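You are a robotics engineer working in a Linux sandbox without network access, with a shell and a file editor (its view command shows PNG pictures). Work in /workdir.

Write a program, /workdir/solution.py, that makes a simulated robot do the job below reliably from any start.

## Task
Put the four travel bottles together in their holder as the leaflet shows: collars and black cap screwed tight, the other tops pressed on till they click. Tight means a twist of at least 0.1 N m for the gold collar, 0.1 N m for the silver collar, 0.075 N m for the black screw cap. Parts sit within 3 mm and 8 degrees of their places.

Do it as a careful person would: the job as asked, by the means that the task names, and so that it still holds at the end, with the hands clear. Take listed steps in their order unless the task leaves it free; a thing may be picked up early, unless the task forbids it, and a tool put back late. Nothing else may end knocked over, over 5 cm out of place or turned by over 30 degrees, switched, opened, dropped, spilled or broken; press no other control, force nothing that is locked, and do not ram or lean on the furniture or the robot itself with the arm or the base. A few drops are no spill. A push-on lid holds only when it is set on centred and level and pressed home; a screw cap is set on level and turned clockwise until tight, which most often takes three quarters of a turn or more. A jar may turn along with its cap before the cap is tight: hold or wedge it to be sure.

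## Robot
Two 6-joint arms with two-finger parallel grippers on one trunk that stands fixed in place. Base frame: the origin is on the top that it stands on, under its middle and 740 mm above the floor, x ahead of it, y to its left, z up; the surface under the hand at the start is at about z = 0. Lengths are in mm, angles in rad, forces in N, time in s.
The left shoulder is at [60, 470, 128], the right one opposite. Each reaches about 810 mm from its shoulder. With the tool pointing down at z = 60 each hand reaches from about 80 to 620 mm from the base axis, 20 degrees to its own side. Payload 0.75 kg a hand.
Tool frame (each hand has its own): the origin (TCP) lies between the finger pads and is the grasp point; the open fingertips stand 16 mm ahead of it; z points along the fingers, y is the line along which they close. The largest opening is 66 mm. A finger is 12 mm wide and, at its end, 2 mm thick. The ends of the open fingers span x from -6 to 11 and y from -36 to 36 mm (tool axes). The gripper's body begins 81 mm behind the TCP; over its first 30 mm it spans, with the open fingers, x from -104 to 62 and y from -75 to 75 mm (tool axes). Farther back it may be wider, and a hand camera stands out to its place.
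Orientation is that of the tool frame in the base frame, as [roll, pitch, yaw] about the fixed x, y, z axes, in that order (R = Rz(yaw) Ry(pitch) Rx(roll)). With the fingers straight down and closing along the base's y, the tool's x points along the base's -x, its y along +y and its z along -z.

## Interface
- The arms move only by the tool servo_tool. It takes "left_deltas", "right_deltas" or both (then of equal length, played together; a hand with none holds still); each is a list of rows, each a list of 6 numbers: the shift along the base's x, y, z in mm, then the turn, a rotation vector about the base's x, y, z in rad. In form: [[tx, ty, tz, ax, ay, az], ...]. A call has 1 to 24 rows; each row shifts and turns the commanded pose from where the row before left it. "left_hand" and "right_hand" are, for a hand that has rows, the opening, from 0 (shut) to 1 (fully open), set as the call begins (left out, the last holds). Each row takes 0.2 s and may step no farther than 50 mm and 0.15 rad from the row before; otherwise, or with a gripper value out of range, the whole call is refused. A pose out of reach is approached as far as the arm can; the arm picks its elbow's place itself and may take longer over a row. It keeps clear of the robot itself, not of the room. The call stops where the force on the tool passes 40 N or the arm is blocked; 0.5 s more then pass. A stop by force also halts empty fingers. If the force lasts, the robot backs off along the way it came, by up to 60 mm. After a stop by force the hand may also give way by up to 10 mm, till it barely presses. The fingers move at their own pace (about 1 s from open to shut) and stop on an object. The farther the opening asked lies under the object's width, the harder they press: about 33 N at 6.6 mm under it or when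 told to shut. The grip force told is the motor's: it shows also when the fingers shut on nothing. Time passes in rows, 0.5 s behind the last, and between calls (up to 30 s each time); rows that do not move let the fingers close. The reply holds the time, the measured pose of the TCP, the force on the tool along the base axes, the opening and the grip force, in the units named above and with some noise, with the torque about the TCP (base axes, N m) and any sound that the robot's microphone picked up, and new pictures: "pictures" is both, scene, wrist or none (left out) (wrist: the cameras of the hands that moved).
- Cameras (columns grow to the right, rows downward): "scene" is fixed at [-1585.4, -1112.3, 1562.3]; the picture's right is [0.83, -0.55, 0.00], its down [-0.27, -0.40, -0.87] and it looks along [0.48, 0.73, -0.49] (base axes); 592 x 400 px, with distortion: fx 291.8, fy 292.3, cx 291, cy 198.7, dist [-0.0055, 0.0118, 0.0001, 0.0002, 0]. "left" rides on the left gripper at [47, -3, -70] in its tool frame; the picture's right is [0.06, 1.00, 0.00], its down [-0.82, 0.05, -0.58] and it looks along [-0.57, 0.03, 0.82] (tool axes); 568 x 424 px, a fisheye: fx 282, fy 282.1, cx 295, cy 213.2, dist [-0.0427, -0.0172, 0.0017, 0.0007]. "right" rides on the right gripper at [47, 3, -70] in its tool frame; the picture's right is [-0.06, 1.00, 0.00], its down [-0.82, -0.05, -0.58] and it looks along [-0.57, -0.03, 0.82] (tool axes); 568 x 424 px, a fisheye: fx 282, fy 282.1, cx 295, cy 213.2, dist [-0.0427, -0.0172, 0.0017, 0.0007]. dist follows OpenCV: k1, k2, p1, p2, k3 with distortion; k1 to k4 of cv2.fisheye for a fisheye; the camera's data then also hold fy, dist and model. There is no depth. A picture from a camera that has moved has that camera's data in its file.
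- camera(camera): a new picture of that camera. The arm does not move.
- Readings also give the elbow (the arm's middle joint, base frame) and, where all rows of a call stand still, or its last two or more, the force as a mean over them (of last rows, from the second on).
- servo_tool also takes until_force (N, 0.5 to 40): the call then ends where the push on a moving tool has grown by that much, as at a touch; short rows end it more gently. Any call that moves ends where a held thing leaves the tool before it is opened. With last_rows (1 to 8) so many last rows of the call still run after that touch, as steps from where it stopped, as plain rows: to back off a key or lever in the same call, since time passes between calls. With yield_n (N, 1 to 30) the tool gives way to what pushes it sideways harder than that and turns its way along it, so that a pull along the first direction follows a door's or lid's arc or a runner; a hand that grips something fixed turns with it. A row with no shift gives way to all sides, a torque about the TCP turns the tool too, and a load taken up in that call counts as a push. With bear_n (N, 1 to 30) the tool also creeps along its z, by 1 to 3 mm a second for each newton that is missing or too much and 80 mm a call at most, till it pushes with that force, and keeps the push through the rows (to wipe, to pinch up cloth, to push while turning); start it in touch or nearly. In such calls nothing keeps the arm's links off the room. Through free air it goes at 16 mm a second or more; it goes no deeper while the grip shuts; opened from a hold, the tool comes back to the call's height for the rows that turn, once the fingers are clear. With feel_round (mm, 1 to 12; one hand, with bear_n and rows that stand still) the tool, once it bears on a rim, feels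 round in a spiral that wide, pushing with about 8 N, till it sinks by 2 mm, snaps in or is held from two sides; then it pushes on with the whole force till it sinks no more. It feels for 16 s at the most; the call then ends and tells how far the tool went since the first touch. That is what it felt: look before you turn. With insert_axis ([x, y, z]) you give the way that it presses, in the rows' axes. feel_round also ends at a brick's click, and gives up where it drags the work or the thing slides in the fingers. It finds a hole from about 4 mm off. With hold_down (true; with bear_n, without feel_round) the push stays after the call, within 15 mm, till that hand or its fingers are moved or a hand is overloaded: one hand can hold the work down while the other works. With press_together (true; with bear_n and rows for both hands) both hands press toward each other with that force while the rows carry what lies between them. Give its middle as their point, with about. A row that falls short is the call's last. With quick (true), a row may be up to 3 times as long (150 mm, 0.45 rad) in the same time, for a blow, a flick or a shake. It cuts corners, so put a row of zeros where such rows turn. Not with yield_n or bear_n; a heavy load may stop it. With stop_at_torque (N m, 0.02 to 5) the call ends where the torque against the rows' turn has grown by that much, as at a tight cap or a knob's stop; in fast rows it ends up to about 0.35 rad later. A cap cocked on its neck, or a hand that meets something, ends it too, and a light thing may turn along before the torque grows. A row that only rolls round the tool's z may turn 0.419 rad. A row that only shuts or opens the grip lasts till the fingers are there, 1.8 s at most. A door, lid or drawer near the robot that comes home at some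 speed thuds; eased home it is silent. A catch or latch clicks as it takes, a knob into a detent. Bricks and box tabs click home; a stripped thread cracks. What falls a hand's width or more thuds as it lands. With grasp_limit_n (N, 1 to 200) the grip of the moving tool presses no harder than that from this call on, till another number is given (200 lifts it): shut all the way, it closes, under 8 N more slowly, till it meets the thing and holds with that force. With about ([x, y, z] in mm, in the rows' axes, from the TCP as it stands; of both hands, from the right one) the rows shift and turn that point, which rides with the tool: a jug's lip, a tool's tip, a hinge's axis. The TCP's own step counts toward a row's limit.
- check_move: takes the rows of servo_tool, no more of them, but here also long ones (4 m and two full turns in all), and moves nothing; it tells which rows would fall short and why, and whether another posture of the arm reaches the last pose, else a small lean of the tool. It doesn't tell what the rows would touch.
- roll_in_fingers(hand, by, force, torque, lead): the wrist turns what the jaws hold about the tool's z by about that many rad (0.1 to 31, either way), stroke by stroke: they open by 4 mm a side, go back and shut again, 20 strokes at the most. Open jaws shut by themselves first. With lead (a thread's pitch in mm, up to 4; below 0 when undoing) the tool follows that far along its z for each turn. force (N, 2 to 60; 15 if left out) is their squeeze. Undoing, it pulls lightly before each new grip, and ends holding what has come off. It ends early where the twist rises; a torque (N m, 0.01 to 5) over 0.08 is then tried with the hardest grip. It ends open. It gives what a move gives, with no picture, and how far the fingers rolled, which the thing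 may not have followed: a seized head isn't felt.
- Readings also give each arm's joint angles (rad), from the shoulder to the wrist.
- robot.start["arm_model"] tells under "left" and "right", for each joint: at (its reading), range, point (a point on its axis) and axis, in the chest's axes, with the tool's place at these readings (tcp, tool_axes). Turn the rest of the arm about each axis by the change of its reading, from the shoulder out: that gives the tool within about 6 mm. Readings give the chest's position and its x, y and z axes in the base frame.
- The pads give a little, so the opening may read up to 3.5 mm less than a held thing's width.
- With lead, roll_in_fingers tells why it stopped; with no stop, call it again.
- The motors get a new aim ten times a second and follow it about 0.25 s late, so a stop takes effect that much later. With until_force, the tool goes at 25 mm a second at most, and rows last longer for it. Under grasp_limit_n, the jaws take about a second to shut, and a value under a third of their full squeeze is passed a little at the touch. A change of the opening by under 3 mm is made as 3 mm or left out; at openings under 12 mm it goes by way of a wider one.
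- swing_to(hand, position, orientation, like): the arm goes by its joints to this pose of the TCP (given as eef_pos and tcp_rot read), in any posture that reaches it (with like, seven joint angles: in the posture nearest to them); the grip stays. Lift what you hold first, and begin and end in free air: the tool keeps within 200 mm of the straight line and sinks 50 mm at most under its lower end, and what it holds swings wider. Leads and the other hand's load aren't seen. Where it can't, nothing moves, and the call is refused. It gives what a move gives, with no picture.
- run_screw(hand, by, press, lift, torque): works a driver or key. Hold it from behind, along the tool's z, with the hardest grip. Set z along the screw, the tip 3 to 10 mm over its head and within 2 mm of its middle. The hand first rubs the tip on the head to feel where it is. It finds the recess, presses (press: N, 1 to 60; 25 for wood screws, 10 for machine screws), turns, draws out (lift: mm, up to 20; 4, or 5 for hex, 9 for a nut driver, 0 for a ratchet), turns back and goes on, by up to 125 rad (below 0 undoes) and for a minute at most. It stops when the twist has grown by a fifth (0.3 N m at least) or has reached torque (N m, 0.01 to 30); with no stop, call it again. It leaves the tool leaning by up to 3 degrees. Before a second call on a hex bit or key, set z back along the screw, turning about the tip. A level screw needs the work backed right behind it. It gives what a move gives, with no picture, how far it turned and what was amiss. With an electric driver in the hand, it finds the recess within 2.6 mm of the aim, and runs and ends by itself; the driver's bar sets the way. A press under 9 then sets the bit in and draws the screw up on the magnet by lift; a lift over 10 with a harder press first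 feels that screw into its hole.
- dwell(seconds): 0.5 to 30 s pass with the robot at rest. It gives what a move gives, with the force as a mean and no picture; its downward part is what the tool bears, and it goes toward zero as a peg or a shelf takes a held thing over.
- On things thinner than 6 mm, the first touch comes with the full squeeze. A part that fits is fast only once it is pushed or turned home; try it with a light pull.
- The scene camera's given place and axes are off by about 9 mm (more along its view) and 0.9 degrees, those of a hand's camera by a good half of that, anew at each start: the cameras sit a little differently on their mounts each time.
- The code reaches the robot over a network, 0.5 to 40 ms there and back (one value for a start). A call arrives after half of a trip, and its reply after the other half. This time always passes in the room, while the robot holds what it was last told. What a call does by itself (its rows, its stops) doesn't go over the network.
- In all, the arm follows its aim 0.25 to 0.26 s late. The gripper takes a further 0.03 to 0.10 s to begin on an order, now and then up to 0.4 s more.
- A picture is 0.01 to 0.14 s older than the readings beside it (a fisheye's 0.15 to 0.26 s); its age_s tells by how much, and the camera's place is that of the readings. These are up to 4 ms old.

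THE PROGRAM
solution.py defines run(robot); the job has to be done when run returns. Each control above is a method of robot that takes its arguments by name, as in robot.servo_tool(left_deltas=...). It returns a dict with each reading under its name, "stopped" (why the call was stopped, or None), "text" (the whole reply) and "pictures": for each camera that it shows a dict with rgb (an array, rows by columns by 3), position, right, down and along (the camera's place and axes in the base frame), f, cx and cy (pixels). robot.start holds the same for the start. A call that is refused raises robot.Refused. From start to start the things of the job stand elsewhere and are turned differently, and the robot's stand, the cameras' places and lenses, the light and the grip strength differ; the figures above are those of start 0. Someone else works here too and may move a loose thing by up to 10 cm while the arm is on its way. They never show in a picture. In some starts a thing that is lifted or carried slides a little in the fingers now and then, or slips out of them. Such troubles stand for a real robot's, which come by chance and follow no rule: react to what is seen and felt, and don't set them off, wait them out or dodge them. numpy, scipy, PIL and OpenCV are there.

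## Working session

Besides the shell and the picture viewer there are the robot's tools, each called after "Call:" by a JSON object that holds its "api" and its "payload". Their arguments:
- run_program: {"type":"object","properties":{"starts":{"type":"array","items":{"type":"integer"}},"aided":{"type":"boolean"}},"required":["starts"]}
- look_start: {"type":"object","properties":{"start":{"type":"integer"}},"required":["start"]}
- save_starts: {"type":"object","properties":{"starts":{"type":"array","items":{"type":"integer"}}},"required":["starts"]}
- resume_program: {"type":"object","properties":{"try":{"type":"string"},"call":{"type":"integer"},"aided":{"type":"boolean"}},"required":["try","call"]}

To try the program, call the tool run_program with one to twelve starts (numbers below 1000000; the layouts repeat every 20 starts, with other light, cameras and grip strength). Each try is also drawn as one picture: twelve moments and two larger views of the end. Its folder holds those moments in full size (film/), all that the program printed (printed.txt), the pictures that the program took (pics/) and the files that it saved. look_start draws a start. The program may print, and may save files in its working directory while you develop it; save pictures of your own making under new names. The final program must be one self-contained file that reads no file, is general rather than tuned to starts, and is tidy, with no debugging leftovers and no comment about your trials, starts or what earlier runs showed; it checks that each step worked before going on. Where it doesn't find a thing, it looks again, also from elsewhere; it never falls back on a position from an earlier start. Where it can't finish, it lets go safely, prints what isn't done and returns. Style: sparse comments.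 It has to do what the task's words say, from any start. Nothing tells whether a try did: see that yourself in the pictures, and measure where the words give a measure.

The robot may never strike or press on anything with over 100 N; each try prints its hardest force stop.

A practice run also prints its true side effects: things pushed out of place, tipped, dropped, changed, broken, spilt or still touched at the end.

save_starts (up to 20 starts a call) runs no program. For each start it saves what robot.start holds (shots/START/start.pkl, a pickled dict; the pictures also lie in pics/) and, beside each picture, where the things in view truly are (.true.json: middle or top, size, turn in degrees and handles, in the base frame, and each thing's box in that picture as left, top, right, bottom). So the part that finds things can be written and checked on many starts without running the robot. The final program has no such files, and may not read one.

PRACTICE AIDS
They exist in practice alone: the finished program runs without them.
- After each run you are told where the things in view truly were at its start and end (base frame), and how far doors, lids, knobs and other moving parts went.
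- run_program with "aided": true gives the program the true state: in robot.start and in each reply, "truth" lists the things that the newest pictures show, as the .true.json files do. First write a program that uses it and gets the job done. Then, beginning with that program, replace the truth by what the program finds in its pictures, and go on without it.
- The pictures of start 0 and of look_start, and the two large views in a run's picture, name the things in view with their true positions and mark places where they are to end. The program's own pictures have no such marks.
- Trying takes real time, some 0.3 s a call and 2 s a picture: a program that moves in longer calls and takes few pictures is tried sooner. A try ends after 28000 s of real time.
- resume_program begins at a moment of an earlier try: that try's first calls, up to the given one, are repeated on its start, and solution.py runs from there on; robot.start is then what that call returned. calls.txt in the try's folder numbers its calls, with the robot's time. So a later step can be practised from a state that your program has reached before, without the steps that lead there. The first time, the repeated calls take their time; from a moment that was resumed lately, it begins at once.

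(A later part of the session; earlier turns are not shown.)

```bash
cd /workdir && cat src/i_plan.py src/j_handle.py src/k_job.py
```

```text
# ---------------------------------------------------------------- choosing grasps

SPINS = np.arange(0, 360, 15) * DEG
LEANS = sorted({sign * lean for lean in (0, 15, 30, 45, 52, 60, 75, 90, 110, 125, 140) for sign in (1, -1)})
SKEW = np.where(np.arange(len(SPINS)) % 6, np.inf, 0)
STAGING_AREAS = (180, 0), (380, 0), (260, -270), (260, 270)


class Grip:
    """T is the part's pose in the tool; the fingers meet it that far up its axis, where it is that wide."""

    def __init__(self, R, at, depth, width, cost=0.):
        self.T, self.at, self.width, self.cost = pose(R, [0, 0, depth] - at * R[:, 2]), at, width, cost


class Step:
    """Where a part goes and how it is handled.

    seat: height of its lower end over the bottle's foot (a bottle's: over the table); rest: how far above that it
    comes to rest before it is fixed; gates: the heights above the seat at which it has to pass a rim;
    at, width, depth: where on the part, and how far along the tool's z, it is gripped;
    onto: the part that it is centred on; twist: what makes it tight, in N m.
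    """

    def __init__(self, name, bottle, seat, rest, gates, at, width, depth, onto=None, twist=None):
        self.name, self.bottle, self.seat, self.rest, self.gates = name, bottle, seat, rest, gates
        self.onto, self.twist = onto or bottle, twist
        self.grips = {lean: Grip(tool_axes(0, lean * DEG).T, at, depth, width) for lean in LEANS}
        if name in ROLLING:
            length = SHAPES[name].high[2]
            for side in (1, -1):
                self.grips['ends', side] = Grip(rot([side * math.pi / 2, 0, 0]), length / 2, depth, length, 2.)


STEPS = [
    Step('spray bottle', None, 8, 0, [18], 68, 19.2, 10),
    Step('dropper bottle', None, 8, 0, [18], 62, 16.2, 10),
    Step('roller bottle', None, 8, 0, [18], 68, 14.2, 10),
    Step('dabber bottle', None, 8, 0, [18], 48, 16.2, 10),
    Step('spray pump', 'spray bottle', 12.5, 0, [61.5, 7.5], 71, 12.1, 10),
    Step('pipette', 'dropper bottle', 10.5, 0, [57.5], 67, 8.2, 10),
    Step('roller ball', 'roller bottle', 66, 1, [8], 14, 14, 12.5),
    Step('glass stopper', 'dabber bottle', 12, 1, [42, 8], 54, 17.3, 9),
    Step('gold collar', 'spray bottle', 65, 5, [33, 11], 10, 27.2, 11.5, twist=.1),
    Step('silver collar', 'dropper bottle', 59, 4.5, [25, 12], 8.5, 24, 10.5, twist=.1),
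    Step('black screw cap', 'roller bottle', 64, 4.5, [25, 10], 18, 22, 10, twist=.075),
    Step('spray head', 'spray bottle', 90.5, 1.5, [7.5], 8.5, 14, 10.5, 'spray pump'),
    Step('red bulb', 'dropper bottle', 73, 2, [11], 17, 17.8, 11.5, 'pipette'),
    Step('blue cap', 'spray bottle', 67, 2, [38, 12], 30, 33.7, 7)]


class Place:
    """A pose to put a part in, the cost of each grasp there, and the cost of the rest of the way."""

    def __init__(self, T, lift, costs, onward):
        self.T, self.lift, self.costs, self.onward = T, lift, costs, onward


class Planner(Desk):
    def base(self, step):
        return self.parts[step.bottle] if step.bottle else self.sight.holder

    def target(self, step):
        if step.bottle:
            bottle, mate = self.base(step).T, self.parts[step.onto]
            aside = apply(inv(bottle) @ mate.T, [0, 0, mate.height])[:2] if mate.on else (0, 0)
            return bottle @ pose(p=(*aside, step.seat))
        return self.base(step).T @ pose(p=(0, POCKETS[step.name][0], step.seat))

    def lift(self, part):
        """How far the part has to rise to come free."""
        return max(30, part.on.T[2, 3] + part.on.shape.high[2] - part.T[2, 3] + 10 if part.on else 0)

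    def rating(self, h, part, tool, width, lift):
        """The cost of working at this tool pose; infinite where it is out of reach or too tight."""
        if tool[2, 2] > -.4 or abs(tool[2, 1]) > .45 or slack(ik(h, tool)) < -.03:
            return np.inf
        gap = self.room.gap(tool, width + 8, [part], floor=6, limit=10)
        postures = [self.scene.joints_for(h, shifted(tool, z * UP)) for z in (0, lift)] if gap > -1 else [None]
        if min(map(slack, postures)) < .04 or self.room.arm_gap(h, postures[0]) < 10:
            return np.inf
        tilt = math.acos(min(1, -tool[2, 2]))
        return max(map(strain, postures)) + 4 * ramp(gap, 7, 0) ** 2 + 8 * ramp(gap, 1, -1) + 6 * tool[2, 1] ** 2 + tilt ** 2

    def ratings(self, h, part, T, hold, width, lift):
        tools = T @ np.array([pose(rz(spin)) for spin in SPINS]) @ inv(hold)
        return np.array([self.rating(h, part, tool, width, lift) for tool in tools])

    def costs(self, step, T, lift):
        """For each hand, grip and spin: the cost of gripping the part where it has the pose T."""
        return np.array([[self.ratings(h, self.parts[step.name], T, grip.T, grip.width, lift) + grip.cost / 2
                          for grip in step.grips.values()] for h in HANDS])

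    def free_spots(self, part):
        grid = np.stack(np.meshgrid(np.arange(120, 480, 15), np.arange(-400, 401, 15), 15), -1).reshape(-1, 3)
        room = distance_to(grid, self.room.shapes([part]), 80)
        return [grid[np.argmin(norm(grid[:, :2] - area) + 12 * (80 - room)), :2] for area in STAGING_AREAS]

    def places(self, step):
        """The part's own place, then poses on the table from which it could be taken afresh."""
        part, target, lift = self.parts[step.name], self.target(step), step.gates[0] + 20
        own = Place(target, lift, self.costs(step, target, lift), 0.)
        yield own
        stances = [(UPRIGHT, 0)] if part.height < 3.45 * part.foot else []
        if part.height > 1.2 * part.width and not part.square:
            stances += [(LYING, yaw * DEG) for yaw in range(0, 360, 45)]
        for spot in self.free_spots(part):
            for stance, yaw in stances:
                T = part.resting(stance, spot, yaw)
                costs = self.costs(step, T, 30)
                yield Place(T, 30, costs, 2.5 + min((costs.min(2) + own.costs.min(2)).min(), 30))

    def plan(self, step):
        """The hand, grip and spin to take the part with."""
        part, best = self.parts[step.name], (np.inf,)
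        start = self.costs(step, part.T, self.lift(part) + 3)
        start[HANDS.index(OTHER[self.active])] += .3
        for place in self.places(step):
            total = start[..., None] + place.costs[..., None, :] + place.onward
            if part.square and not place.onward:
                total = total + [np.roll(SKEW, k) for k in range(len(SPINS))]
            best = min(best, (total.min(), *np.unravel_index(total.argmin(), total.shape)))
            if best[0] < 5.5 or np.isinf(start.min()):
                break
        if np.isinf(best[0]):
            raise Trouble('no way to grip it')
        return HANDS[best[1]], list(step.grips.values())[best[2]], SPINS[best[3]]

    def destination(self, step, width, reluctance):
        """Where to put the held part, given how it lies in the fingers: the place and the spin about its axis."""
        part, best = self.parts[step.name], (np.inf, None, None)
        for place in self.places(step):
            total = self.ratings(part.hand, part, place.T, part.T, width, place.lift) + (place.onward or reluctance)
            if part.square and not place.onward:
                total += SKEW
            if total.min() < best[0]:
                best = total.min(), place, SPINS[total.argmin()]
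            if best[0] < 5.5:
                break
        if np.isinf(best[0]):
            raise Trouble('nowhere to put it')
        return best[1:]

    def upright_grasp(self, step):
        """The hand, grip and spin to fix a resting part with; for a screw, with the wrist wound back."""
        part = self.parts[step.name]
        for grip in [step.grips[lean] for lean in ((0,) if step.twist else (0, 15, -15))]:
            costs = np.array([self.ratings(h, part, part.T, grip.T, grip.width, 22) + .3 * (h != self.active) for h in HANDS])
            if np.isfinite(costs.min()):
                i, k = np.unravel_index(costs.argmin(), costs.shape)
                h = HANDS[i]
                if step.twist:
                    k = min(np.nonzero(np.isfinite(costs[i]))[0], key=lambda n: SIDE[h] * self.scene.joints_for(
                        h, part.T @ pose(rz(SPINS[n])) @ inv(grip.T))[5])
                return h, grip, SPINS[k]
        raise Trouble('no way to grip it')
# ---------------------------------------------------------------- handling one part

PECKS = (0, 0), (0, 0), (1, 0), (-1, 0), (0, 1), (0, -1), (2, 0), (-2, 0), (0, 2), (0, -2), (3, 0), (-3, 0)


class Handler(Planner):
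    grip = None

    def leeway(self, part):
        """How far the part may have moved unnoticed."""
        if part.hand:
            return part.doubt(part.T, (2, .3, 2), (.7, 6, 3 * part.square), PAD)
        if part.on:
            return part.doubt(part.T, (1, 1, .1), (.2, .2, 2)) if part.square else part.doubt(part.T, (1, 1, 2), (1, 1, 0))
        return part.doubt(part.T, (2, 2, .2), (0, 0, 5 * (part.square or part.stance == LYING)))

    def observe(self, view, *focus):
        """Updates the scene from the view; tells which of the parts in focus were seen."""
        sight, image, eye = self.sight, view.image(), self.scene.camera(view)[0][:3, 3]
        if view.openings[view.h] > STROKE - .5:
            sight.track(view, self.scene.jaws[view.h], image)
        for body in (sight.holder, sight.rack):
            if norm(body.T[:3, 3] - eye) < 330:
                sight.track(view, body, image)
        return [any(sight.track(view, part, image, k * self.leeway(part), least).taken
                    for k, least in ((1, .5), (9, .6))) for part in focus]

    def stack(self, step):
        """The step's bottle and what is on it."""
        return [p for p in self.parts.values() if p.on and (step.bottle or step.name) in (p.name, p.on.name)]

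    def watch(self, step, view):
        """Observes the step's part along with what it goes onto; true if the part was seen."""
        part = self.parts[step.name]
        return self.observe(view, *[p for p in self.stack(step) if p is not part], part)[-1]

    def jostled(self, step):
        """A touched bottle may have shifted in its pocket, with all that is on it."""
        stack, rows = self.stack(step), np.zeros((len(self.scene.P), 6))
        for part in stack:
            rows[part.at] = carry_over(part.T[:3, 3] - stack[0].T[:3, 3])
        self.scene.P += rows @ spread((.6, .6, 0), (0, 0, 1)) @ rows.T

    def hover(self, hand, tool, least, opening):
        """The lowest posture above the tool pose that has room all round."""
        found = None
        for z in range(int(least), int(least) + 100, 12):
            q = self.scene.joints_for(hand.h, shifted(tool, z * UP))
            found = found if q is None else q
            if q is None or hand.gap_at(q, opening) > 11:
                break
        if found is None:
            raise Trouble('out of reach')
        return found

    def roomy(self, part, tool):
        """The widest handy opening that leaves the fingers room."""
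        widths = [min(STROKE, self.grip.width + extra) for extra in (18, 14, 11, 8)]
        return next((w for w in widths if self.room.gap(tool, w, [part], floor=6) > 3), widths[-1])

    def check_hold(self, hand):
        if abs(hand.opening + 1 - self.grip.width) > 4:
            raise Trouble('not in the fingers')

    def take(self, step, h, grip, spin):
        part, hand, self.grip = self.parts[step.name], self.use(h), grip

        def goal(z=0.):
            return shifted(part.T @ pose(rz(spin)) @ inv(grip.T), z * UP)

        planned, opening = goal(), self.roomy(part, goal())
        hand.travel(self.hover(hand, planned, 30, opening), opening, look=True)
        for height in (part.height - grip.at + 9 if part.stance == UPRIGHT else part.width / 2 + 10, None):
            if not self.watch(step, hand.view()):
                raise Lost(part)
            if norm(twist_to(planned, goal()) / [9, 9, 9, .25, .25, .25]) > 1:
                raise Trouble('not as it was')
            if height:
                hand.move(goal(height), look=True)
        hand.ease(goal(), speed=.2)
        hand.settle(goal())
        hand.grip(0, 6)
        if abs(hand.opening + 1 - grip.width) > 3:
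            hand.grip(opening)
            hand.rise(40)
            raise Trouble('missed')
        self.scene.put_in_hand(part, h, 0.)
        self.scene.loosen(part, part.doubt(part.T, (.3, 1.5, .3), (2, 1, 1), PAD))
        heights = (grip.at,) if abs(grip.T[1, 2]) > .5 else (grip.at - 10, grip.at + 10)
        self.scene.know(part, np.array([carry_over(z * part.T[:3, 2])[1] for z in heights]),
                        -np.array([apply(part.T, [0, 0, z])[1] for z in heights]), [.3] * len(heights))
        part.on = None
        return hand

    def release(self, part, hand):
        hand.push(0, 1)
        hand.grip(self.roomy(part, hand.tool), 2)
        self.scene.let_go(part, 0.)

    def set_down(self, part, hand, T):
        def goal(z):
            return shifted(T @ inv(part.T), z * UP)

        hand.travel(self.hover(hand, goal(0), 20, hand.opening), look=True)
        self.check_hold(hand)
        self.observe(hand.view(), part)
        hand.move(goal(4))
        hand.ease(goal(0), free=False)
        hand.push(4, 2)
        self.check_hold(hand)
        self.release(part, hand)
        self.scene.put(part, T, part.doubt(T, (3, 3, .2), (.2, .2, 4)))
        hand.rise(40, look=True)
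        if not self.observe(hand.view(), part)[0]:
            raise Lost(part)

    def peck(self, step, hand, goal, gate, ahead, across):
        """Aims the held part a little aside and lowers it; false where it lands on the rim."""
        part, left = self.parts[step.name], unit(hand.tool[:3, 1] * [1, 1, 0])
        point, aside = apply(part.T, [0, 0, min(step.gates[0] - gate, self.grip.at)]), across * left + ahead * cross(left, UP)
        hand.ease(shifted(goal(gate + 4), aside), point, .2, look=True, free=False)
        self.check_hold(hand)
        self.watch(step, hand.view())
        hand.settle(shifted(goal(gate + 4), aside), point, .9, 2)
        hand.ease(shifted(goal(max(gate - 6, step.rest - 2)), aside), point, .1, free=False)
        return -hand.miss(goal(0), point)[2] < gate - 3

    def insert(self, step, hand, spin):
        """Takes the held part down past each rim, to where it rests."""
        part = self.parts[step.name]

        def goal(z):
            return shifted(self.target(step) @ pose(rz(spin)) @ inv(part.T), z * UP)

        hand.travel(self.hover(hand, goal(0), step.gates[0] + 18, hand.opening), look=True)
        self.check_hold(hand)
        self.watch(step, hand.view())
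        self.link.heard = ''
        for gate in step.gates:
            for ahead, across in PECKS:
                if self.peck(step, hand, goal, gate, ahead, across):
                    break
                self.jostled(step)
            else:
                hand.move(goal(step.gates[0] + 15), .2, free=False)
                raise Trouble('will not go in')
        hand.rise(hand.miss(goal(step.rest - 2), PAD)[2], speed=.12, free=False)
        self.jostled(step)

    def press(self, hand):
        """Bears down harder and harder till the part clicks."""
        for force in (10, 16, 22, 28, 33):
            if 'snap' not in self.link.heard and not hand.push(force, 3):
                break
        return 'snap' in self.link.heard

    def stroke(self, step, hand, twists):
        """Turns the gripped part by small steps as far as the wrist goes; true once the twist shows that it is tight."""
        side, gripped = SIDE[hand.h], hand.opening
        while side * hand.arm.q[5] < 2.7 and hand.opening > gripped - 1.5:
            running = np.median(twists) if len(twists) > 3 else .15
            if not hand.push(4, 2, .06 if twists and twists[-1] > running + .06 else .2, still=0):
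                break
            twists.append(self.link.reply[hand.h + '_moment'][2])
            if len(twists) > 1 and min(twists[-2:]) > running + step.twist + .02:
                hand.push(0, 1, -.04)
                return True
        return False

    def leave(self, step, hand):
        """Lets go of the part on its place, and looks how it sits."""
        part, base = self.parts[step.name], self.base(step)
        self.release(part, hand)
        turn = round(math.atan2(*(inv(base.T) @ part.T)[1::-1, 0]) / (math.pi / 2)) * math.pi / 2
        T = inv(base.T) @ self.target(step) @ pose(rz(turn), UP * step.rest * (not part.fast))
        self.scene.put_on(part, base, T, spread((.6, .6, .1), (.2, .2, 2)) if part.square else spread((.5, .5, 2), (1, 1, 0)))
        part.on = base
        self.jostled(step)
        hand.rise(35, look=True)
        if not self.watch(step, hand.view()):
            view = self.look_at(part.middle, np.arange(-90, 91, 30) * DEG)
            if not view or not self.watch(step, view):
                raise Lost(part)
# ---------------------------------------------------------------- the job

class Job(Handler):
    def check_end(self, part):
        """A lying cap's two ends look alike from above: looks along it for the rim of its mouth."""
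        heading = math.atan2(part.T[1, 2], part.T[0, 2])
        view = self.look_at(part.middle, heading + np.array([0, 180, 20, -20, 160, 200]) * DEG, 125, (50, 35))
        if view:
            if not self.observe(view, part)[0]:
                raise Lost(part)
            self.sight.tell_ends(view, part)
        part.sure = True

    def seek(self, part):
        """Looks round where the part last was, and then everywhere."""
        views, stances = [], [part.usual] + [s for s in (UPRIGHT, LYING, INVERTED) if s != part.usual]
        for headings in ((-15, 0, 15), (-70, -50, -30), (30, 50, 70), None):
            if headings is None:
                views += self.survey()
            elif part.last is not None:
                view = self.look_at(part.last * [1, 1, 0], np.array(headings) * DEG, 240, (20, 35))
                if view:
                    self.observe(view)
                    views.append(view)
            if views and self.sight.find(part, Search(self.scene, views), stances):
                return
        raise Trouble('not found')

    def fetch(self, step):
        part = self.parts[step.name]
        if part.name in CAPS and part.stance == LYING and not part.sure:
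            self.check_end(part)
        lift = self.lift(part)
        self.take(step, *self.plan(step)).rise(lift, free=False)

    def deliver(self, step):
        part = self.parts[step.name]
        hand = self.hands[part.hand]
        self.check_hold(hand)
        place, spin = self.destination(step, self.grip.width, 4 * part.tries)
        if place.onward:
            part.tries = 0
            return self.set_down(part, hand, place.T @ pose(rz(spin)))
        part.tries += 1
        self.insert(step, hand, spin)
        if step.rest and not step.twist:
            part.fast = self.press(hand) if hand.tool[2, 2] < -.98 else 'snap' in self.link.heard
        self.leave(step, hand)

    def fix(self, step):
        part, self.link.heard = self.parts[step.name], ''
        hand = self.take(step, *self.upright_grasp(step))
        part.fast = self.stroke(step, hand, part.twists) if step.twist else self.press(hand)
        self.leave(step, hand)

    def recover(self, trouble):
        hand = self.hands[self.active]
        lost = trouble.part if isinstance(trouble, Lost) else None
        if hand.held and abs(hand.opening + 1 - self.grip.width) > 4:
            lost = hand.held
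        if lost:
            lost.lose(self.scene.placed(lost)[0])
        if not hand.held:
            hand.grip(STROKE if hand.tool[2, 3] > 150 else hand.opening + 8)

    def carry_out(self, step):
        part, troubles = self.parts[step.name], 0
        for _ in range(24):
            try:
                if part.T is None:
                    self.seek(part)
                elif part.hand:
                    self.deliver(step)
                elif part.on is not self.base(step):
                    self.fetch(step)
                elif step.rest and not part.fast:
                    self.fix(step)
                else:
                    return True
            except Trouble as trouble:
                troubles += 1
                self.recover(trouble)
                if troubles > 6:
                    break
        return False
```

```bash
cd /workdir && cat src/b_things.py src/c_view.py src/d_scene.py
```

```text
FINGERS = {side: finger(side) for side in (1, -1)}
JAWS = open_jaws(JAW_EDGES)
WRIST_PARTS = Shape(box((-30, 45), (-75, 75), (-112, -80)), box((-104, 62), (-28, 28), (-150, -81)),
                    box((-35, 35), (-35, 35), (-215, -112)), box((30, 66), (-22, 22), (-90, -64)))

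POCKETS = {'spray bottle': (90, 19), 'dropper bottle': (25, 16), 'roller bottle': (-33, 13),
           'dabber bottle': (-90, 17)}
HOLES = {'spray pump': 67.5, 'pipette': 22.5, 'glass stopper': -67.5}


def holder_shape(hx=32, hy=125, top=26, pockets=POCKETS.values()):
    return Shape(box((-hx, hx), (-hy, hy), (0, top), 'wood'),
                 *[box((-11, 11), (s * hy, s * (hy + 22)), (0, 3)) for s in (1, -1)],
                 rims=[opening(square(y, half, top - 1.4), UP, 'wood', .7) for y, half in pockets])


def rack_shape(hx=16, hy=99, top=70, beam=20, post=8, foot=4.3, fx=24.9, hole=4.6):
    return Shape(box((-hx, hx), (-hy, hy), (top - beam, top), 'wood'), box((-fx, fx), (-hy, hy), (0, foot), 'wood'),
                 *[box((-hx, hx), (s * (hy - post), s * hy), (foot, top - beam), 'wood') for s in (1, -1)],
                 *[box((-11, 11), (s * hy, s * (hy + 22)), (0, 3)) for s in (1, -1)],
                 rims=[opening(ring(top, hole) + [0, -22.5, 0], UP, 'wood')])


HOLDER, RACK = holder_shape(), rack_shape()
LEAFLET = Shape(Solid([(x, y, z) for y in (-210, 210) for x, z in ((0, 0), (193, 265), (193, 0))]))

# Plan views for the search: height, look, and rectangles (x, y, half x, half y, weight).
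PLANS = {
    'holder': (26, 'wood', [(0, 0, 42, 135, -.5), (0, 0, 32, 125, 1)] + [(0, y, a, a, -1.5) for y, a in POCKETS.values()]),
    'rack': (70, 'wood', [(0, 0, 28, 110, -.6), (0, 0, 16, 99, 1)]),
    'leaflet': (0, 'white', [(-5, 0, 25, 235, -1), (10, 0, 10, 210, 1.5)])}

SHAPES = {
    'spray bottle': bottle('blue', 18, 5.8, 55.8, 60, 15.2, 9.6, 74),
    'dropper bottle': bottle('green', 15, 4.8, 49.7, 54, 12.2, 8.1, 68),
    'roller bottle': bottle('orange', 12, 3.8, 55.7, 60, 9.2, 7.1, 74),
    'dabber bottle': bottle('magenta', 16, 5.2, 35.7, 40, 13.2, 8.1, 54),
    'blue cap': Shape(turned('blue', (0, 16.85), (45.5, 16.85), (46.1, 16.2)), rims=[opening(ring(0, 14), -UP, 'blue')]),
    'gold collar': Shape(turned('gold', (0, 16.5), (1.8, 16.5)), turned('gold', (1.8, 13.6), (12.8, 13.6), (14.3, 12.5)),
                         rims=[opening(ring(14.3, 6.45), UP, 'gold', .15)]),
    'red bulb': Shape(turned('red', (0, 8.2), (21, 9), (26, 8.7), (30.5, 7.3), (33.3, 4)),
                      rims=[opening(ring(0, 4.3), -UP, 'red')]),
    'black screw cap': Shape(turned('black', (0, 11), (29.2, 11), (30, 10.2)), rims=[opening(ring(0, 7.7), -UP, 'silver')]),
    'silver collar': Shape(turned('silver', (0, 12), (12.8, 12), (14.3, 11.2), slop=.3),
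                           rims=[opening(ring(14.3, 4.6), UP, 'silver', .15)]),
    'spray head': Shape(turned('black', (0, 7), (13.3, 7), (13.9, 6.4))),
    'roller ball': Shape(turned('white', (0, 3.2), (1, 3.9), (8, 3.9), slop=.3),
                         turned('white', (8, 6.9), (16, 6.9), (19.7, 5.2), slop=.3),
                         turned('silver', (19.7, 4), (22, 2.8), (23, 1), slop=.5)),
    'spray pump': Shape(turned('white', (0, 1.55), (54, 1.55), n=12), turned(None, (54, 4), (61.5, 4)),
                        turned('white', (61.5, 9), (63, 9)), turned('white', (63, 6.05), (76.4, 6.05)),
                        turned('white', (76.4, 2), (85.3, 2), n=12)),
    'pipette': Shape(turned('white', (0, 1), (8, 3.4), (57.5, 3.4), n=12), turned('white', (57.5, 7.5), (59, 7.5)),
                     turned('white', (59, 4.1), (72.7, 4.1), (73.4, 3.4))),
    'glass stopper': Shape(turned('pink', (0, 1.5), (34, 1.5), n=12), turned(None, (34, 4), (42, 4)),
                           turned('pink', (42, 7), (46.6, 8.7), (59, 8.6), (72.2, 2.1)))}
# ---------------------------------------------------------------- pictures

class Lens:
    def __init__(self, picture):
        self.f = np.array([picture['f'], picture['fy']], np.float32)
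        self.c = np.array([picture['cx'], picture['cy']], np.float32)
        self.k = [float(k) for k in picture['dist']]
        self.size = np.array(picture['rgb'].shape[1::-1])

    def bend(self, angle):
        t2, k = np.minimum(angle, 1.2) ** 2, self.k
        return angle * (1 + t2 * (k[0] + t2 * (k[1] + t2 * (k[2] + t2 * k[3]))))

    def project(self, P):
        r = np.hypot(P[..., 0], P[..., 1]) + 1e-9
        return P[..., :2] * (self.bend(np.arctan2(r, P[..., 2])) / r)[..., None] * self.f + self.c

    def rays(self, step):
        flat = (np.dstack(np.meshgrid(*[np.arange(0, n + step, step) for n in self.size])) - self.c) / self.f
        angles = np.linspace(0, 1.6, 300)
        angle = np.interp(norm(flat), self.bend(angles), angles)[..., None]
        return np.dstack([unit(flat) * np.sin(angle), np.cos(angle)])

    def shows(self, uv, margin=4):
        return ((uv > margin) & (uv < self.size - 1 - margin)).all(-1) & (norm(uv - self.c) < .96 * self.f[0] - margin)


def sample(image, uv, how=cv2.INTER_LINEAR):
    uv = uv.astype(np.float32)
    return cv2.remap(image, uv[..., 0], uv[..., 1], how)


def likeness(hsv, look):
    """0 to 1: how well colours suit a look (a row of LOOK_TABLE, or one row for each row of colours)."""
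    hue, spread, s_low, s_high, v_low, v_high = np.asarray(look, np.float32).T[..., None]
    h, s, v = hsv[..., 0], hsv[..., 1], hsv[..., 2]
    off = abs((h + 25 * (s - .3) * (hue == LOOKS['gold'][0]) - hue + 180) % 360 - 180)
    worst = np.minimum.reduce([(spread - off) / 6, (s - s_low) / .12, (s_high - s) / .12,
                               (v - v_low) / .12, (v_high - v) / .12])
    return np.clip(worst + .5, 0, 1)


def to_hsv(colours):
    return cv2.cvtColor(np.maximum(colours, 0).astype(np.float32), cv2.COLOR_RGB2HSV)


class View:
    """A hand camera's picture with the readings of its moment."""

    def __init__(self, picture, h, joints, openings):
        self.rgb, self.lens, self.h, self.joints, self.openings = picture['rgb'], Lens(picture), h, joints, openings
        self.grey = np.full(3, 160, np.float32)

    def balance(self, camera, fallback):
        x, y = np.meshgrid(np.arange(90., 480, 8), np.arange(-500., 500, 8))
        P = apply(inv(camera), np.dstack([x, y, 0 * x]))
        uv = self.lens.project(P)
        colours, seen = sample(self.rgb, uv).astype(np.float32), self.lens.shows(uv, 30)
        level = colours.max(2)
        seen &= (level > 85) & (colours.min(2) > .8 * level)
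        if seen.sum() < 40:
            self.grey = fallback
            return
        colours, weight = colours[seen], norm(P[seen]) ** -3
        order = np.argsort(colours.sum(1))
        middle = colours[order[np.searchsorted(np.cumsum(weight[order]), weight.sum() / 2)]].sum()
        self.grey = np.median(colours[abs(colours.sum(1) / middle - 1) < .08], 0)

    def image(self):
        return cv2.GaussianBlur(self.rgb.astype(np.float32), (0, 0), .6) / self.grey


def crossings(shape, T, points, margin):
    """For sight lines to `points` (camera frame): the share of the way at which each enters the shape."""
    eye, rays = -T[:3, 3] @ T[:3, :3], points @ T[:3, :3]
    entry, directions = np.full(len(points), np.inf), unit(rays)
    for solid in shape.solids:
        to_centre = solid.centre - eye
        near = np.nonzero(to_centre @ to_centre - (directions @ to_centre) ** 2 < (solid.radius + 2 * margin) ** 2)[0]
        if len(near):
            rate = rays[near] @ solid.planes[:, :3].T + 1e-12
            t = (margin - solid.planes[:, :3] @ eye - solid.planes[:, 3]) / rate
            first, last = np.where(rate < 0, t, -np.inf).max(1), np.where(rate > 0, t, np.inf).min(1)
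            entry[near] = np.minimum(entry[near], np.where((first < last) & (first > 0), first, np.inf))
    return entry


def outline(lens, shape, T, others, held=False):
    """The shape's visible edge points: pixel, normal in the picture, its rate with the pose, row in shape.edges.

    Of a held part, edges against the dark fingers are left out.
    """
    E = shape.edges
    toward = unit(-T[:3, 3] @ T[:3, :3] - E[:, :3])
    f1, f2, kind = (E[:, 6:9] * toward).sum(1), (E[:, 9:12] * toward).sum(1), E[:, 13]
    inner = np.where(kind == RIM, f1 > .25, (kind == CREASE) & (f1 > .1) & (f2 > 0))
    broad = np.maximum(f1, f2) > np.where(kind == FOOT, .35, 0)
    rows = np.nonzero(inner | (kind != RIM) & (f1 * f2 < 0) & broad)[0]
    P = apply(T, E[rows, :3])
    across = cross(E[rows, 3:6], toward[rows])
    pixels = E[rows, 12] * norm(across) * lens.f[0] / norm(P) * lens.shows(lens.project(P))
    tally = np.cumsum(pixels) // max(1.5, pixels.sum() / 260)
    keep = np.diff(tally, prepend=0) > 0
    rows, P, across = rows[keep], P[keep], unit(across[keep])
    E, inner = E[rows], inner[rows]
    outward = E[:, 9:12] + E[:, 6:9] * np.where(E[:, 13] == RIM, 0, np.where(inner, -1, 1))[:, None]
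    across = (across * np.sign((across * outward).sum(1))[:, None]) @ T[:3, :3].T
    keep = crossings(shape, T, P + .3 * across * ~inner[:, None], 0) > np.where(inner, 1 - 4 / norm(P), 9)
    for other, place in others:
        keep &= crossings(other, place, P, .8) > (1.5 if held and other in FINGERS.values() else 1 - 1.5 / norm(P))
    P, across, rows = P[keep], across[keep], rows[keep]
    uv = lens.project(P)
    along = unit(lens.project(P + .1 * E[keep, 3:6] @ T[:3, :3].T) - uv)
    normal = along[:, ::-1] * [1, -1]
    scale = ((lens.project(P + .1 * across) - uv) * normal).sum(1) * 10
    rate = across * abs(scale)[:, None]
    return uv, normal * np.sign(scale)[:, None], np.c_[rate, cross(P - T[:3, 3], rate)], rows, inner[keep]


def probe(image, uv, normal, looks, inner, reach):
    """The likeliest edges along each normal: offsets and weights, and how well the colour inside suits."""
    steps = np.arange(-reach - 2, reach + 2.1, .5)
    line = sample(image, uv[:, None] + steps[:, None] * normal[:, None], cv2.INTER_CUBIC)
    hsv = to_hsv(line)
    like = likeness(hsv, LOOK_TABLE[looks])
    slope = norm(line[:, 5:-3] - line[:, 3:-5])
    ratio = (hsv[:, :-8, 2] + .02) / (hsv[:, 8:, 2] + .02)
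    names = np.array(LOOK_NAMES)[looks][:, None]
    differs = np.maximum((1 - like[:, 8:]) * (names != 'black'), np.select(
        [names == 'black', inner[:, None] | (names == 'wood'), names == 'silver', names == 'white'],
        [ramp(ratio, .85, .62), ramp(ratio, 1.04, 1.14), .8 + 0 * ratio, ramp(ratio, .6, 1.15)], 0))
    weight = like[:, :-8] * differs * slope / (slope + .06) * ramp(slope, .015, .04)
    weight *= .4 + .6 * slope / (slope.max(1, keepdims=True) + 1e-6)
    weight[:, 1:-1] *= (slope[:, 1:-1] >= slope[:, :-2]) & (slope[:, 1:-1] > slope[:, 2:])
    i, j = np.arange(len(uv))[:, None], np.argsort(-weight[:, 1:-1], axis=1)[:, :4] + 1
    before, peak, after = slope[i, j - 1], slope[i, j], slope[i, j + 1]
    offset = steps[j + 4] + np.clip(.25 * (before - after) / np.minimum(before - 2 * peak + after, -1e-6), -.5, .5)
    return offset, weight[i, j], like[:, len(steps) // 2 - 4]


def likeliest(offset, weight, J, S):
    """The pose step with most edges behind it, out of a grid along the least known directions; and the grid's pitch."""
    values, vectors = np.linalg.eigh(S)
    root = vectors * np.sqrt(np.maximum(values, 0))
    _, sizes, directions = np.linalg.svd(J @ root / len(J) ** .5, full_matrices=False)
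    axes = [np.linspace(-3, 3, n) if n > 1 else [0] for n in np.minimum(2 * (2 * sizes[:3]).astype(int) + 1, (19, 15, 7))]
    grid = np.stack(np.meshgrid(*axes), -1).reshape(-1, 3)
    steps, few = grid @ directions[:3] @ root.T, slice(None, None, 1 + len(J) // 70)
    pitch = max(1., sizes[0] / 4, sizes[1] / 3, sizes[2] / 1.5, sizes[3])
    miss = (offset[few] - (steps @ J[few].T)[..., None]) / pitch
    support = (np.sqrt(weight[few]) / (1 + miss ** 2 / 2) ** 2).max(2).mean(1)
    return steps[np.argmax(support - .006 * (grid ** 2).sum(1))], pitch


class Fit:
    """A shape's pose in the camera frame, drawn onto the edges in the picture from a guess with covariance S.

    Besides the pose it allows for blur that widens the outline, and for a small shift and stretch of the picture.
    """

    def __init__(self, lens, image, shape, guess, S, others, held=False):
        self.quality, self.count, self.T = 0., 0, guess
        prior = np.diag(np.r_[np.zeros(6), .35, .25, .25, .002] ** 2)
        prior[:6, :6] = S
        z, blur = np.zeros(10), None
        for _ in range(6):
            self.T, at = nudged(guess, z), np.r_[z[:6], np.zeros(4)]
            uv, normal, J, rows, inner = outline(lens, shape, self.T, others, held)
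            if len(uv) < 12:
                return
            first = blur is None
            if first:
                blur = float(np.clip(np.sqrt(np.percentile((J @ S * J).sum(1), 90)), 1.6, 12))
            slop = np.hypot(.45, shape.edges[rows, 15] * norm(J[:, :3]))
            J = np.c_[J, ~inner, normal, ((uv - lens.c) * normal).sum(1)]
            looks = shape.edges[rows, 14].astype(int)
            if held:
                looks[looks == LOOK_NAMES.index('white')] = LOOK_NAMES.index('silver')
            offset, weight, inside = probe(image, uv, normal, looks, inner, math.ceil(2.5 * blur + 2))
            if first:
                z[:6], pitch = likeliest(offset, weight, J[:, :6], S)
                blur = min(blur, 1.6 * pitch)
            for sigma in np.hypot(np.outer([1, .8, .6, .45], blur), slop):
                miss = (offset - (J @ (z - at))[:, None]) / sigma[:, None]
                w = weight / (1 + miss ** 2 / 6) ** 3.5
                total = w.sum(1)
                target = (w * offset).sum(1) / (total + 1e-9)
                trust = total / (total + .1) * min(1, 100 / len(uv)) / sigma ** 2
                A, b = (J.T * trust) @ J, J.T @ (trust * target)
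                z = prior @ np.linalg.solve(np.eye(10) + A @ prior, b + A @ at)
            if blur <= .8 and abs(J[:, :6] @ (z - at)[:6]).max() < .7:
                break
            blur = max(.8, .45 * blur)
        gain = A[:6, 6:] @ np.linalg.inv(A[6:, 6:] + np.linalg.inv(prior[6:, 6:]))
        self.information, self.pull = A[:6, :6] - gain @ A[6:, :6], b[:6] - gain @ b[6:]
        miss = (offset - (J @ (z - at))[:, None]) / np.hypot(slop, .9)[:, None]
        self.found, self.count = (ramp(weight, .03, .2) * np.exp(-.5 * miss ** 2)).max(1), len(uv)
        self.quality, self.filled = self.found.mean(), inside.mean()
        self.surprise = float(z[:6] @ np.linalg.solve(S + 1e-8 * np.eye(6), z[:6]))
        self.uv, self.normal, self.offset, self.rows = uv, normal, target, rows
# ---------------------------------------------------------------- where things and hands truly are

# For each arm: joint zeros, joint flex under load, base pose, camera mount, and what the model leaves out.
ZERO, FLEX, BASE, MOUNT, REST = slice(0, 6), slice(6, 10), slice(10, 16), slice(16, 22), slice(22, 28)
ARM_SIGMA = np.r_[np.array([1.5, 1.2, 1.2, 4, 1.5, 2.5, .4, .8, 1, 1]) * DEG, 3, 3, 2, [.4 * DEG] * 3,
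                  5, 5, 5, [.9 * DEG] * 3, .7, .7, .7, [.2 * DEG] * 3]


def spread(shift, turn):
    """Covariance of a pose from its deviations in mm and degrees."""
    return np.diag(np.r_[np.broadcast_to(shift, 3), np.broadcast_to(turn, 3) * DEG] ** 2)


def both(R):
    return np.kron(np.eye(2), R)


class Body:
    """T is the pose on the table, or in the tool's frame while a hand holds it; None while it is lost."""

    def __init__(self, name, shape):
        self.name, self.shape, self.T, self.hand, self.at = name, shape, None, None, None


class Scene:
    """One Kalman filter over both arms' errors and all bodies' poses."""

    def __init__(self, link, bodies):
        self.link, self.bodies = link, bodies
        self.at = {h: slice(28 * i, 28 * i + 28) for i, h in enumerate(HANDS)}
        for i, body in enumerate(bodies):
            body.at = slice(56 + 6 * i, 62 + 6 * i)
        self.x = np.zeros(56)
        self.P = np.diag(np.r_[ARM_SIGMA, ARM_SIGMA, np.zeros(6 * len(bodies))] ** 2)
        self.seen_from = {h: link.joints(h) for h in HANDS}
        self.mounts, self.grey = {}, {h: np.full(3, 160, np.float32) for h in HANDS}
        self.jaws = {h: Body('jaws', JAWS) for h in HANDS}
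        for h in HANDS:
            picture, reply = link.reply['pictures'][h], link.reply
            u, _, vt = np.linalg.svd(np.array([picture['right'], picture['down'], picture['along']]).T)
            tool = pose(Rotation.from_euler('xyz', reply[h + '_tcp_rot']).as_matrix(), reply[h + '_eef_pos'])
            self.mounts[h] = inv(tool) @ pose(u @ vt, picture['position'])
            self.jaws[h].T, self.jaws[h].hand = np.eye(4), h

    def kept(self, h, q):
        moved = norm(q - self.seen_from[h])
        return math.exp(-(moved + .03 * (moved > 0)) / .4)

    def tool(self, h, q=None):
        """The true tool pose at these joint readings, and its rate with the state."""
        q = self.link.joints(h) if q is None else q
        x, load, kept = self.x[self.at[h]], gravity_load(h, q)[1:5], self.kept(h, q)
        true = q + x[ZERO] + np.r_[0, x[FLEX] * load, 0]
        T, rates = shifted(fk(h, true), -shoulder(h)), jacobian(h, true)
        J = np.zeros((6, len(self.P)))
        J[:, self.at[h]] = np.c_[rates, rates[:, 1:5] * load, carry_over(T[:3, 3]), np.zeros((6, 6)), kept * np.eye(6)]
        return nudged(pose(rot(x[BASE][3:]), shoulder(h) + x[BASE][:3]) @ T, kept * x[REST]), J

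    def joints_for(self, h, goal):
        """The readings at which the true tool stands at `goal`; None if out of reach."""
        x = self.x[self.at[h]]
        goal = shifted(inv(pose(rot(x[BASE][3:]), shoulder(h) + x[BASE][:3])) @ goal, shoulder(h))
        q = ik(h, goal)
        for _ in range(2):
            if q is None:
                return None
            true = ik(h, nudged(goal, -self.kept(h, q) * x[REST]))
            q = None if true is None else true - x[ZERO] - np.r_[0, x[FLEX] * gravity_load(h, q)[1:5], 0]
        return q if slack(q) > 0 else None

    def riding(self, h, q, T, at):
        tool, J = self.tool(h, q)
        J = carry_over(tool[:3, :3] @ T[:3, 3]) @ J
        if at:
            J[:, at] += both(tool[:3, :3])
        return tool @ T, J

    def mount(self, h):
        return nudged(self.mounts[h], self.x[self.at[h]][MOUNT])

    def camera(self, view):
        first = self.at[view.h].start + MOUNT.start
        return self.riding(view.h, view.joints[view.h], self.mount(view.h), slice(first, first + 6))

    def placed(self, body, view=None):
        if body.hand:
            return self.riding(body.hand, view and view.joints[body.hand], body.T, body.at)
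        J = np.zeros((6, len(self.P)))
        J[:, body.at] = np.eye(6)
        return body.T, J

    def relative(self, view, body):
        (C, JC), (T, JT) = self.camera(view), self.placed(body, view)
        return inv(C) @ T, both(C[:3, :3].T) @ (JT - carry_over(T[:3, 3] - C[:3, 3]) @ JC)

    def put(self, body, T, noise, J=None, hand=None):
        """Gives the body a new pose whose error is J times the state's error, plus noise."""
        J = np.zeros((6, len(self.P))) if J is None else J
        rows = J @ self.P
        own = rows @ J.T + noise
        self.P[body.at], self.P[:, body.at] = rows, rows.T
        self.P[body.at, body.at] = own
        body.T, body.hand = T, hand

    def put_on(self, body, parent, T, noise):
        J = carry_over(parent.T[:3, :3] @ T[:3, 3]) @ self.placed(parent)[1]
        self.put(body, parent.T @ T, noise, J)

    def put_in_hand(self, body, h, noise):
        self.arrive(h, self.link.joints(h))
        (tool, JH), (T, JT) = self.tool(h), self.placed(body)
        J = both(tool[:3, :3].T) @ (JT - carry_over(T[:3, 3] - tool[:3, 3]) @ JH)
        self.put(body, inv(tool) @ T, noise, J, h)

    def let_go(self, body, noise):
        self.arrive(body.hand, self.link.joints(body.hand))
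        T, J = self.placed(body)
        self.put(body, T, noise, J)

    def know(self, body, H, miss, sigma):
        """Takes in that H times a twist of the body's pose should be `miss`."""
        PH = self.P[:, body.at] @ H.T
        gain = PH @ np.linalg.inv(H @ PH[body.at] + np.diag(np.square(sigma)))
        self.move_by(gain @ miss)
        self.P = self.P - gain @ PH.T

    def loosen(self, body, noise):
        self.P[body.at, body.at] += noise

    def arrive(self, h, q):
        kept, first = self.kept(h, q), self.at[h].start + REST.start
        rest = slice(first, first + 6)
        self.x[rest] *= kept
        self.P[rest] *= kept
        self.P[:, rest] *= kept
        self.P[rest, rest] += np.diag((1 - kept ** 2) * ARM_SIGMA[REST] ** 2)
        self.seen_from[h] = q

    def view(self, h, picture):
        view = View(picture, h, {k: self.link.joints(k) for k in HANDS}, {k: self.link.opening(k) for k in HANDS})
        view.balance(self.camera(view)[0], self.grey[h])
        self.grey[h] = view.grey
        return view

    def hands_in(self, view):
        for h in HANDS:
            tool = self.tool(h, view.joints[h])[0]
            for side, shape in FINGERS.items():
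                yield shape, tool @ pose(p=(0, side * view.openings[h] / 2, 0))
            if h != view.h:
                yield WRIST_PARTS, tool

    def others(self, view, body=None):
        """Everything else that can be in the way of the view, in the camera's frame."""
        into = inv(self.camera(view)[0])
        shapes = [(b.shape, self.placed(b, view)[0]) for b in self.bodies if b is not body and b.T is not None]
        return [(shape, into @ T) for shape, T in shapes + list(self.hands_in(view))]

    def fit(self, view, image, body, noise=0.):
        self.arrive(view.h, view.joints[view.h])
        T, H = self.relative(view, body)
        into = both(T[:3, :3] @ body.T[:3, :3].T)
        S = H @ self.P @ H.T + into @ (noise + np.zeros((6, 6))) @ into.T
        others = [] if body.shape is JAWS else self.others(view, body)
        return Fit(view.lens, image, body.shape, T, S, others, body.hand == view.h)

    def move_by(self, step):
        self.x = self.x + step[:56]
        for body in self.bodies:
            if body.T is not None and step[body.at].any():
                body.T = nudged(body.T, step[body.at])

    def mismatch(self, view, body, fit):
        """Chi-square of a fit against the scene as it stands."""
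        T, H = self.relative(view, body)
        A, pull = fit.information, fit.pull - fit.information @ twist_to(fit.T, T)
        return pull @ np.linalg.solve(A + A @ H @ self.P @ H.T @ A + np.linalg.inv(spread(3, 10)), pull)

    def absorb(self, view, body, fit):
        self.arrive(view.h, view.joints[view.h])
        total = np.zeros(len(self.P))
        for _ in range(4):
            T, H = self.relative(view, body)
            PH = self.P @ H.T
            gain = PH @ np.linalg.inv(np.eye(6) + fit.information @ H @ PH)
            step = gain @ (fit.pull - fit.information @ (twist_to(fit.T, T) - H @ total)) - total
            total += step
            self.move_by(step)
            if norm((H @ step)[3:]) < .01:
                break
        self.P = self.P - gain @ fit.information @ PH.T
        self.P = (self.P + self.P.T) / 2

    def memo(self):
        return self.x.copy(), self.P.copy(), dict(self.seen_from), [(b.T, b.hand) for b in self.bodies]

    def restore(self, memo):
        self.x, self.P, self.seen_from = memo[0].copy(), memo[1].copy(), dict(memo[2])
        for body, (T, hand) in zip(self.bodies, memo[3]):
            body.T, body.hand = T, hand
```

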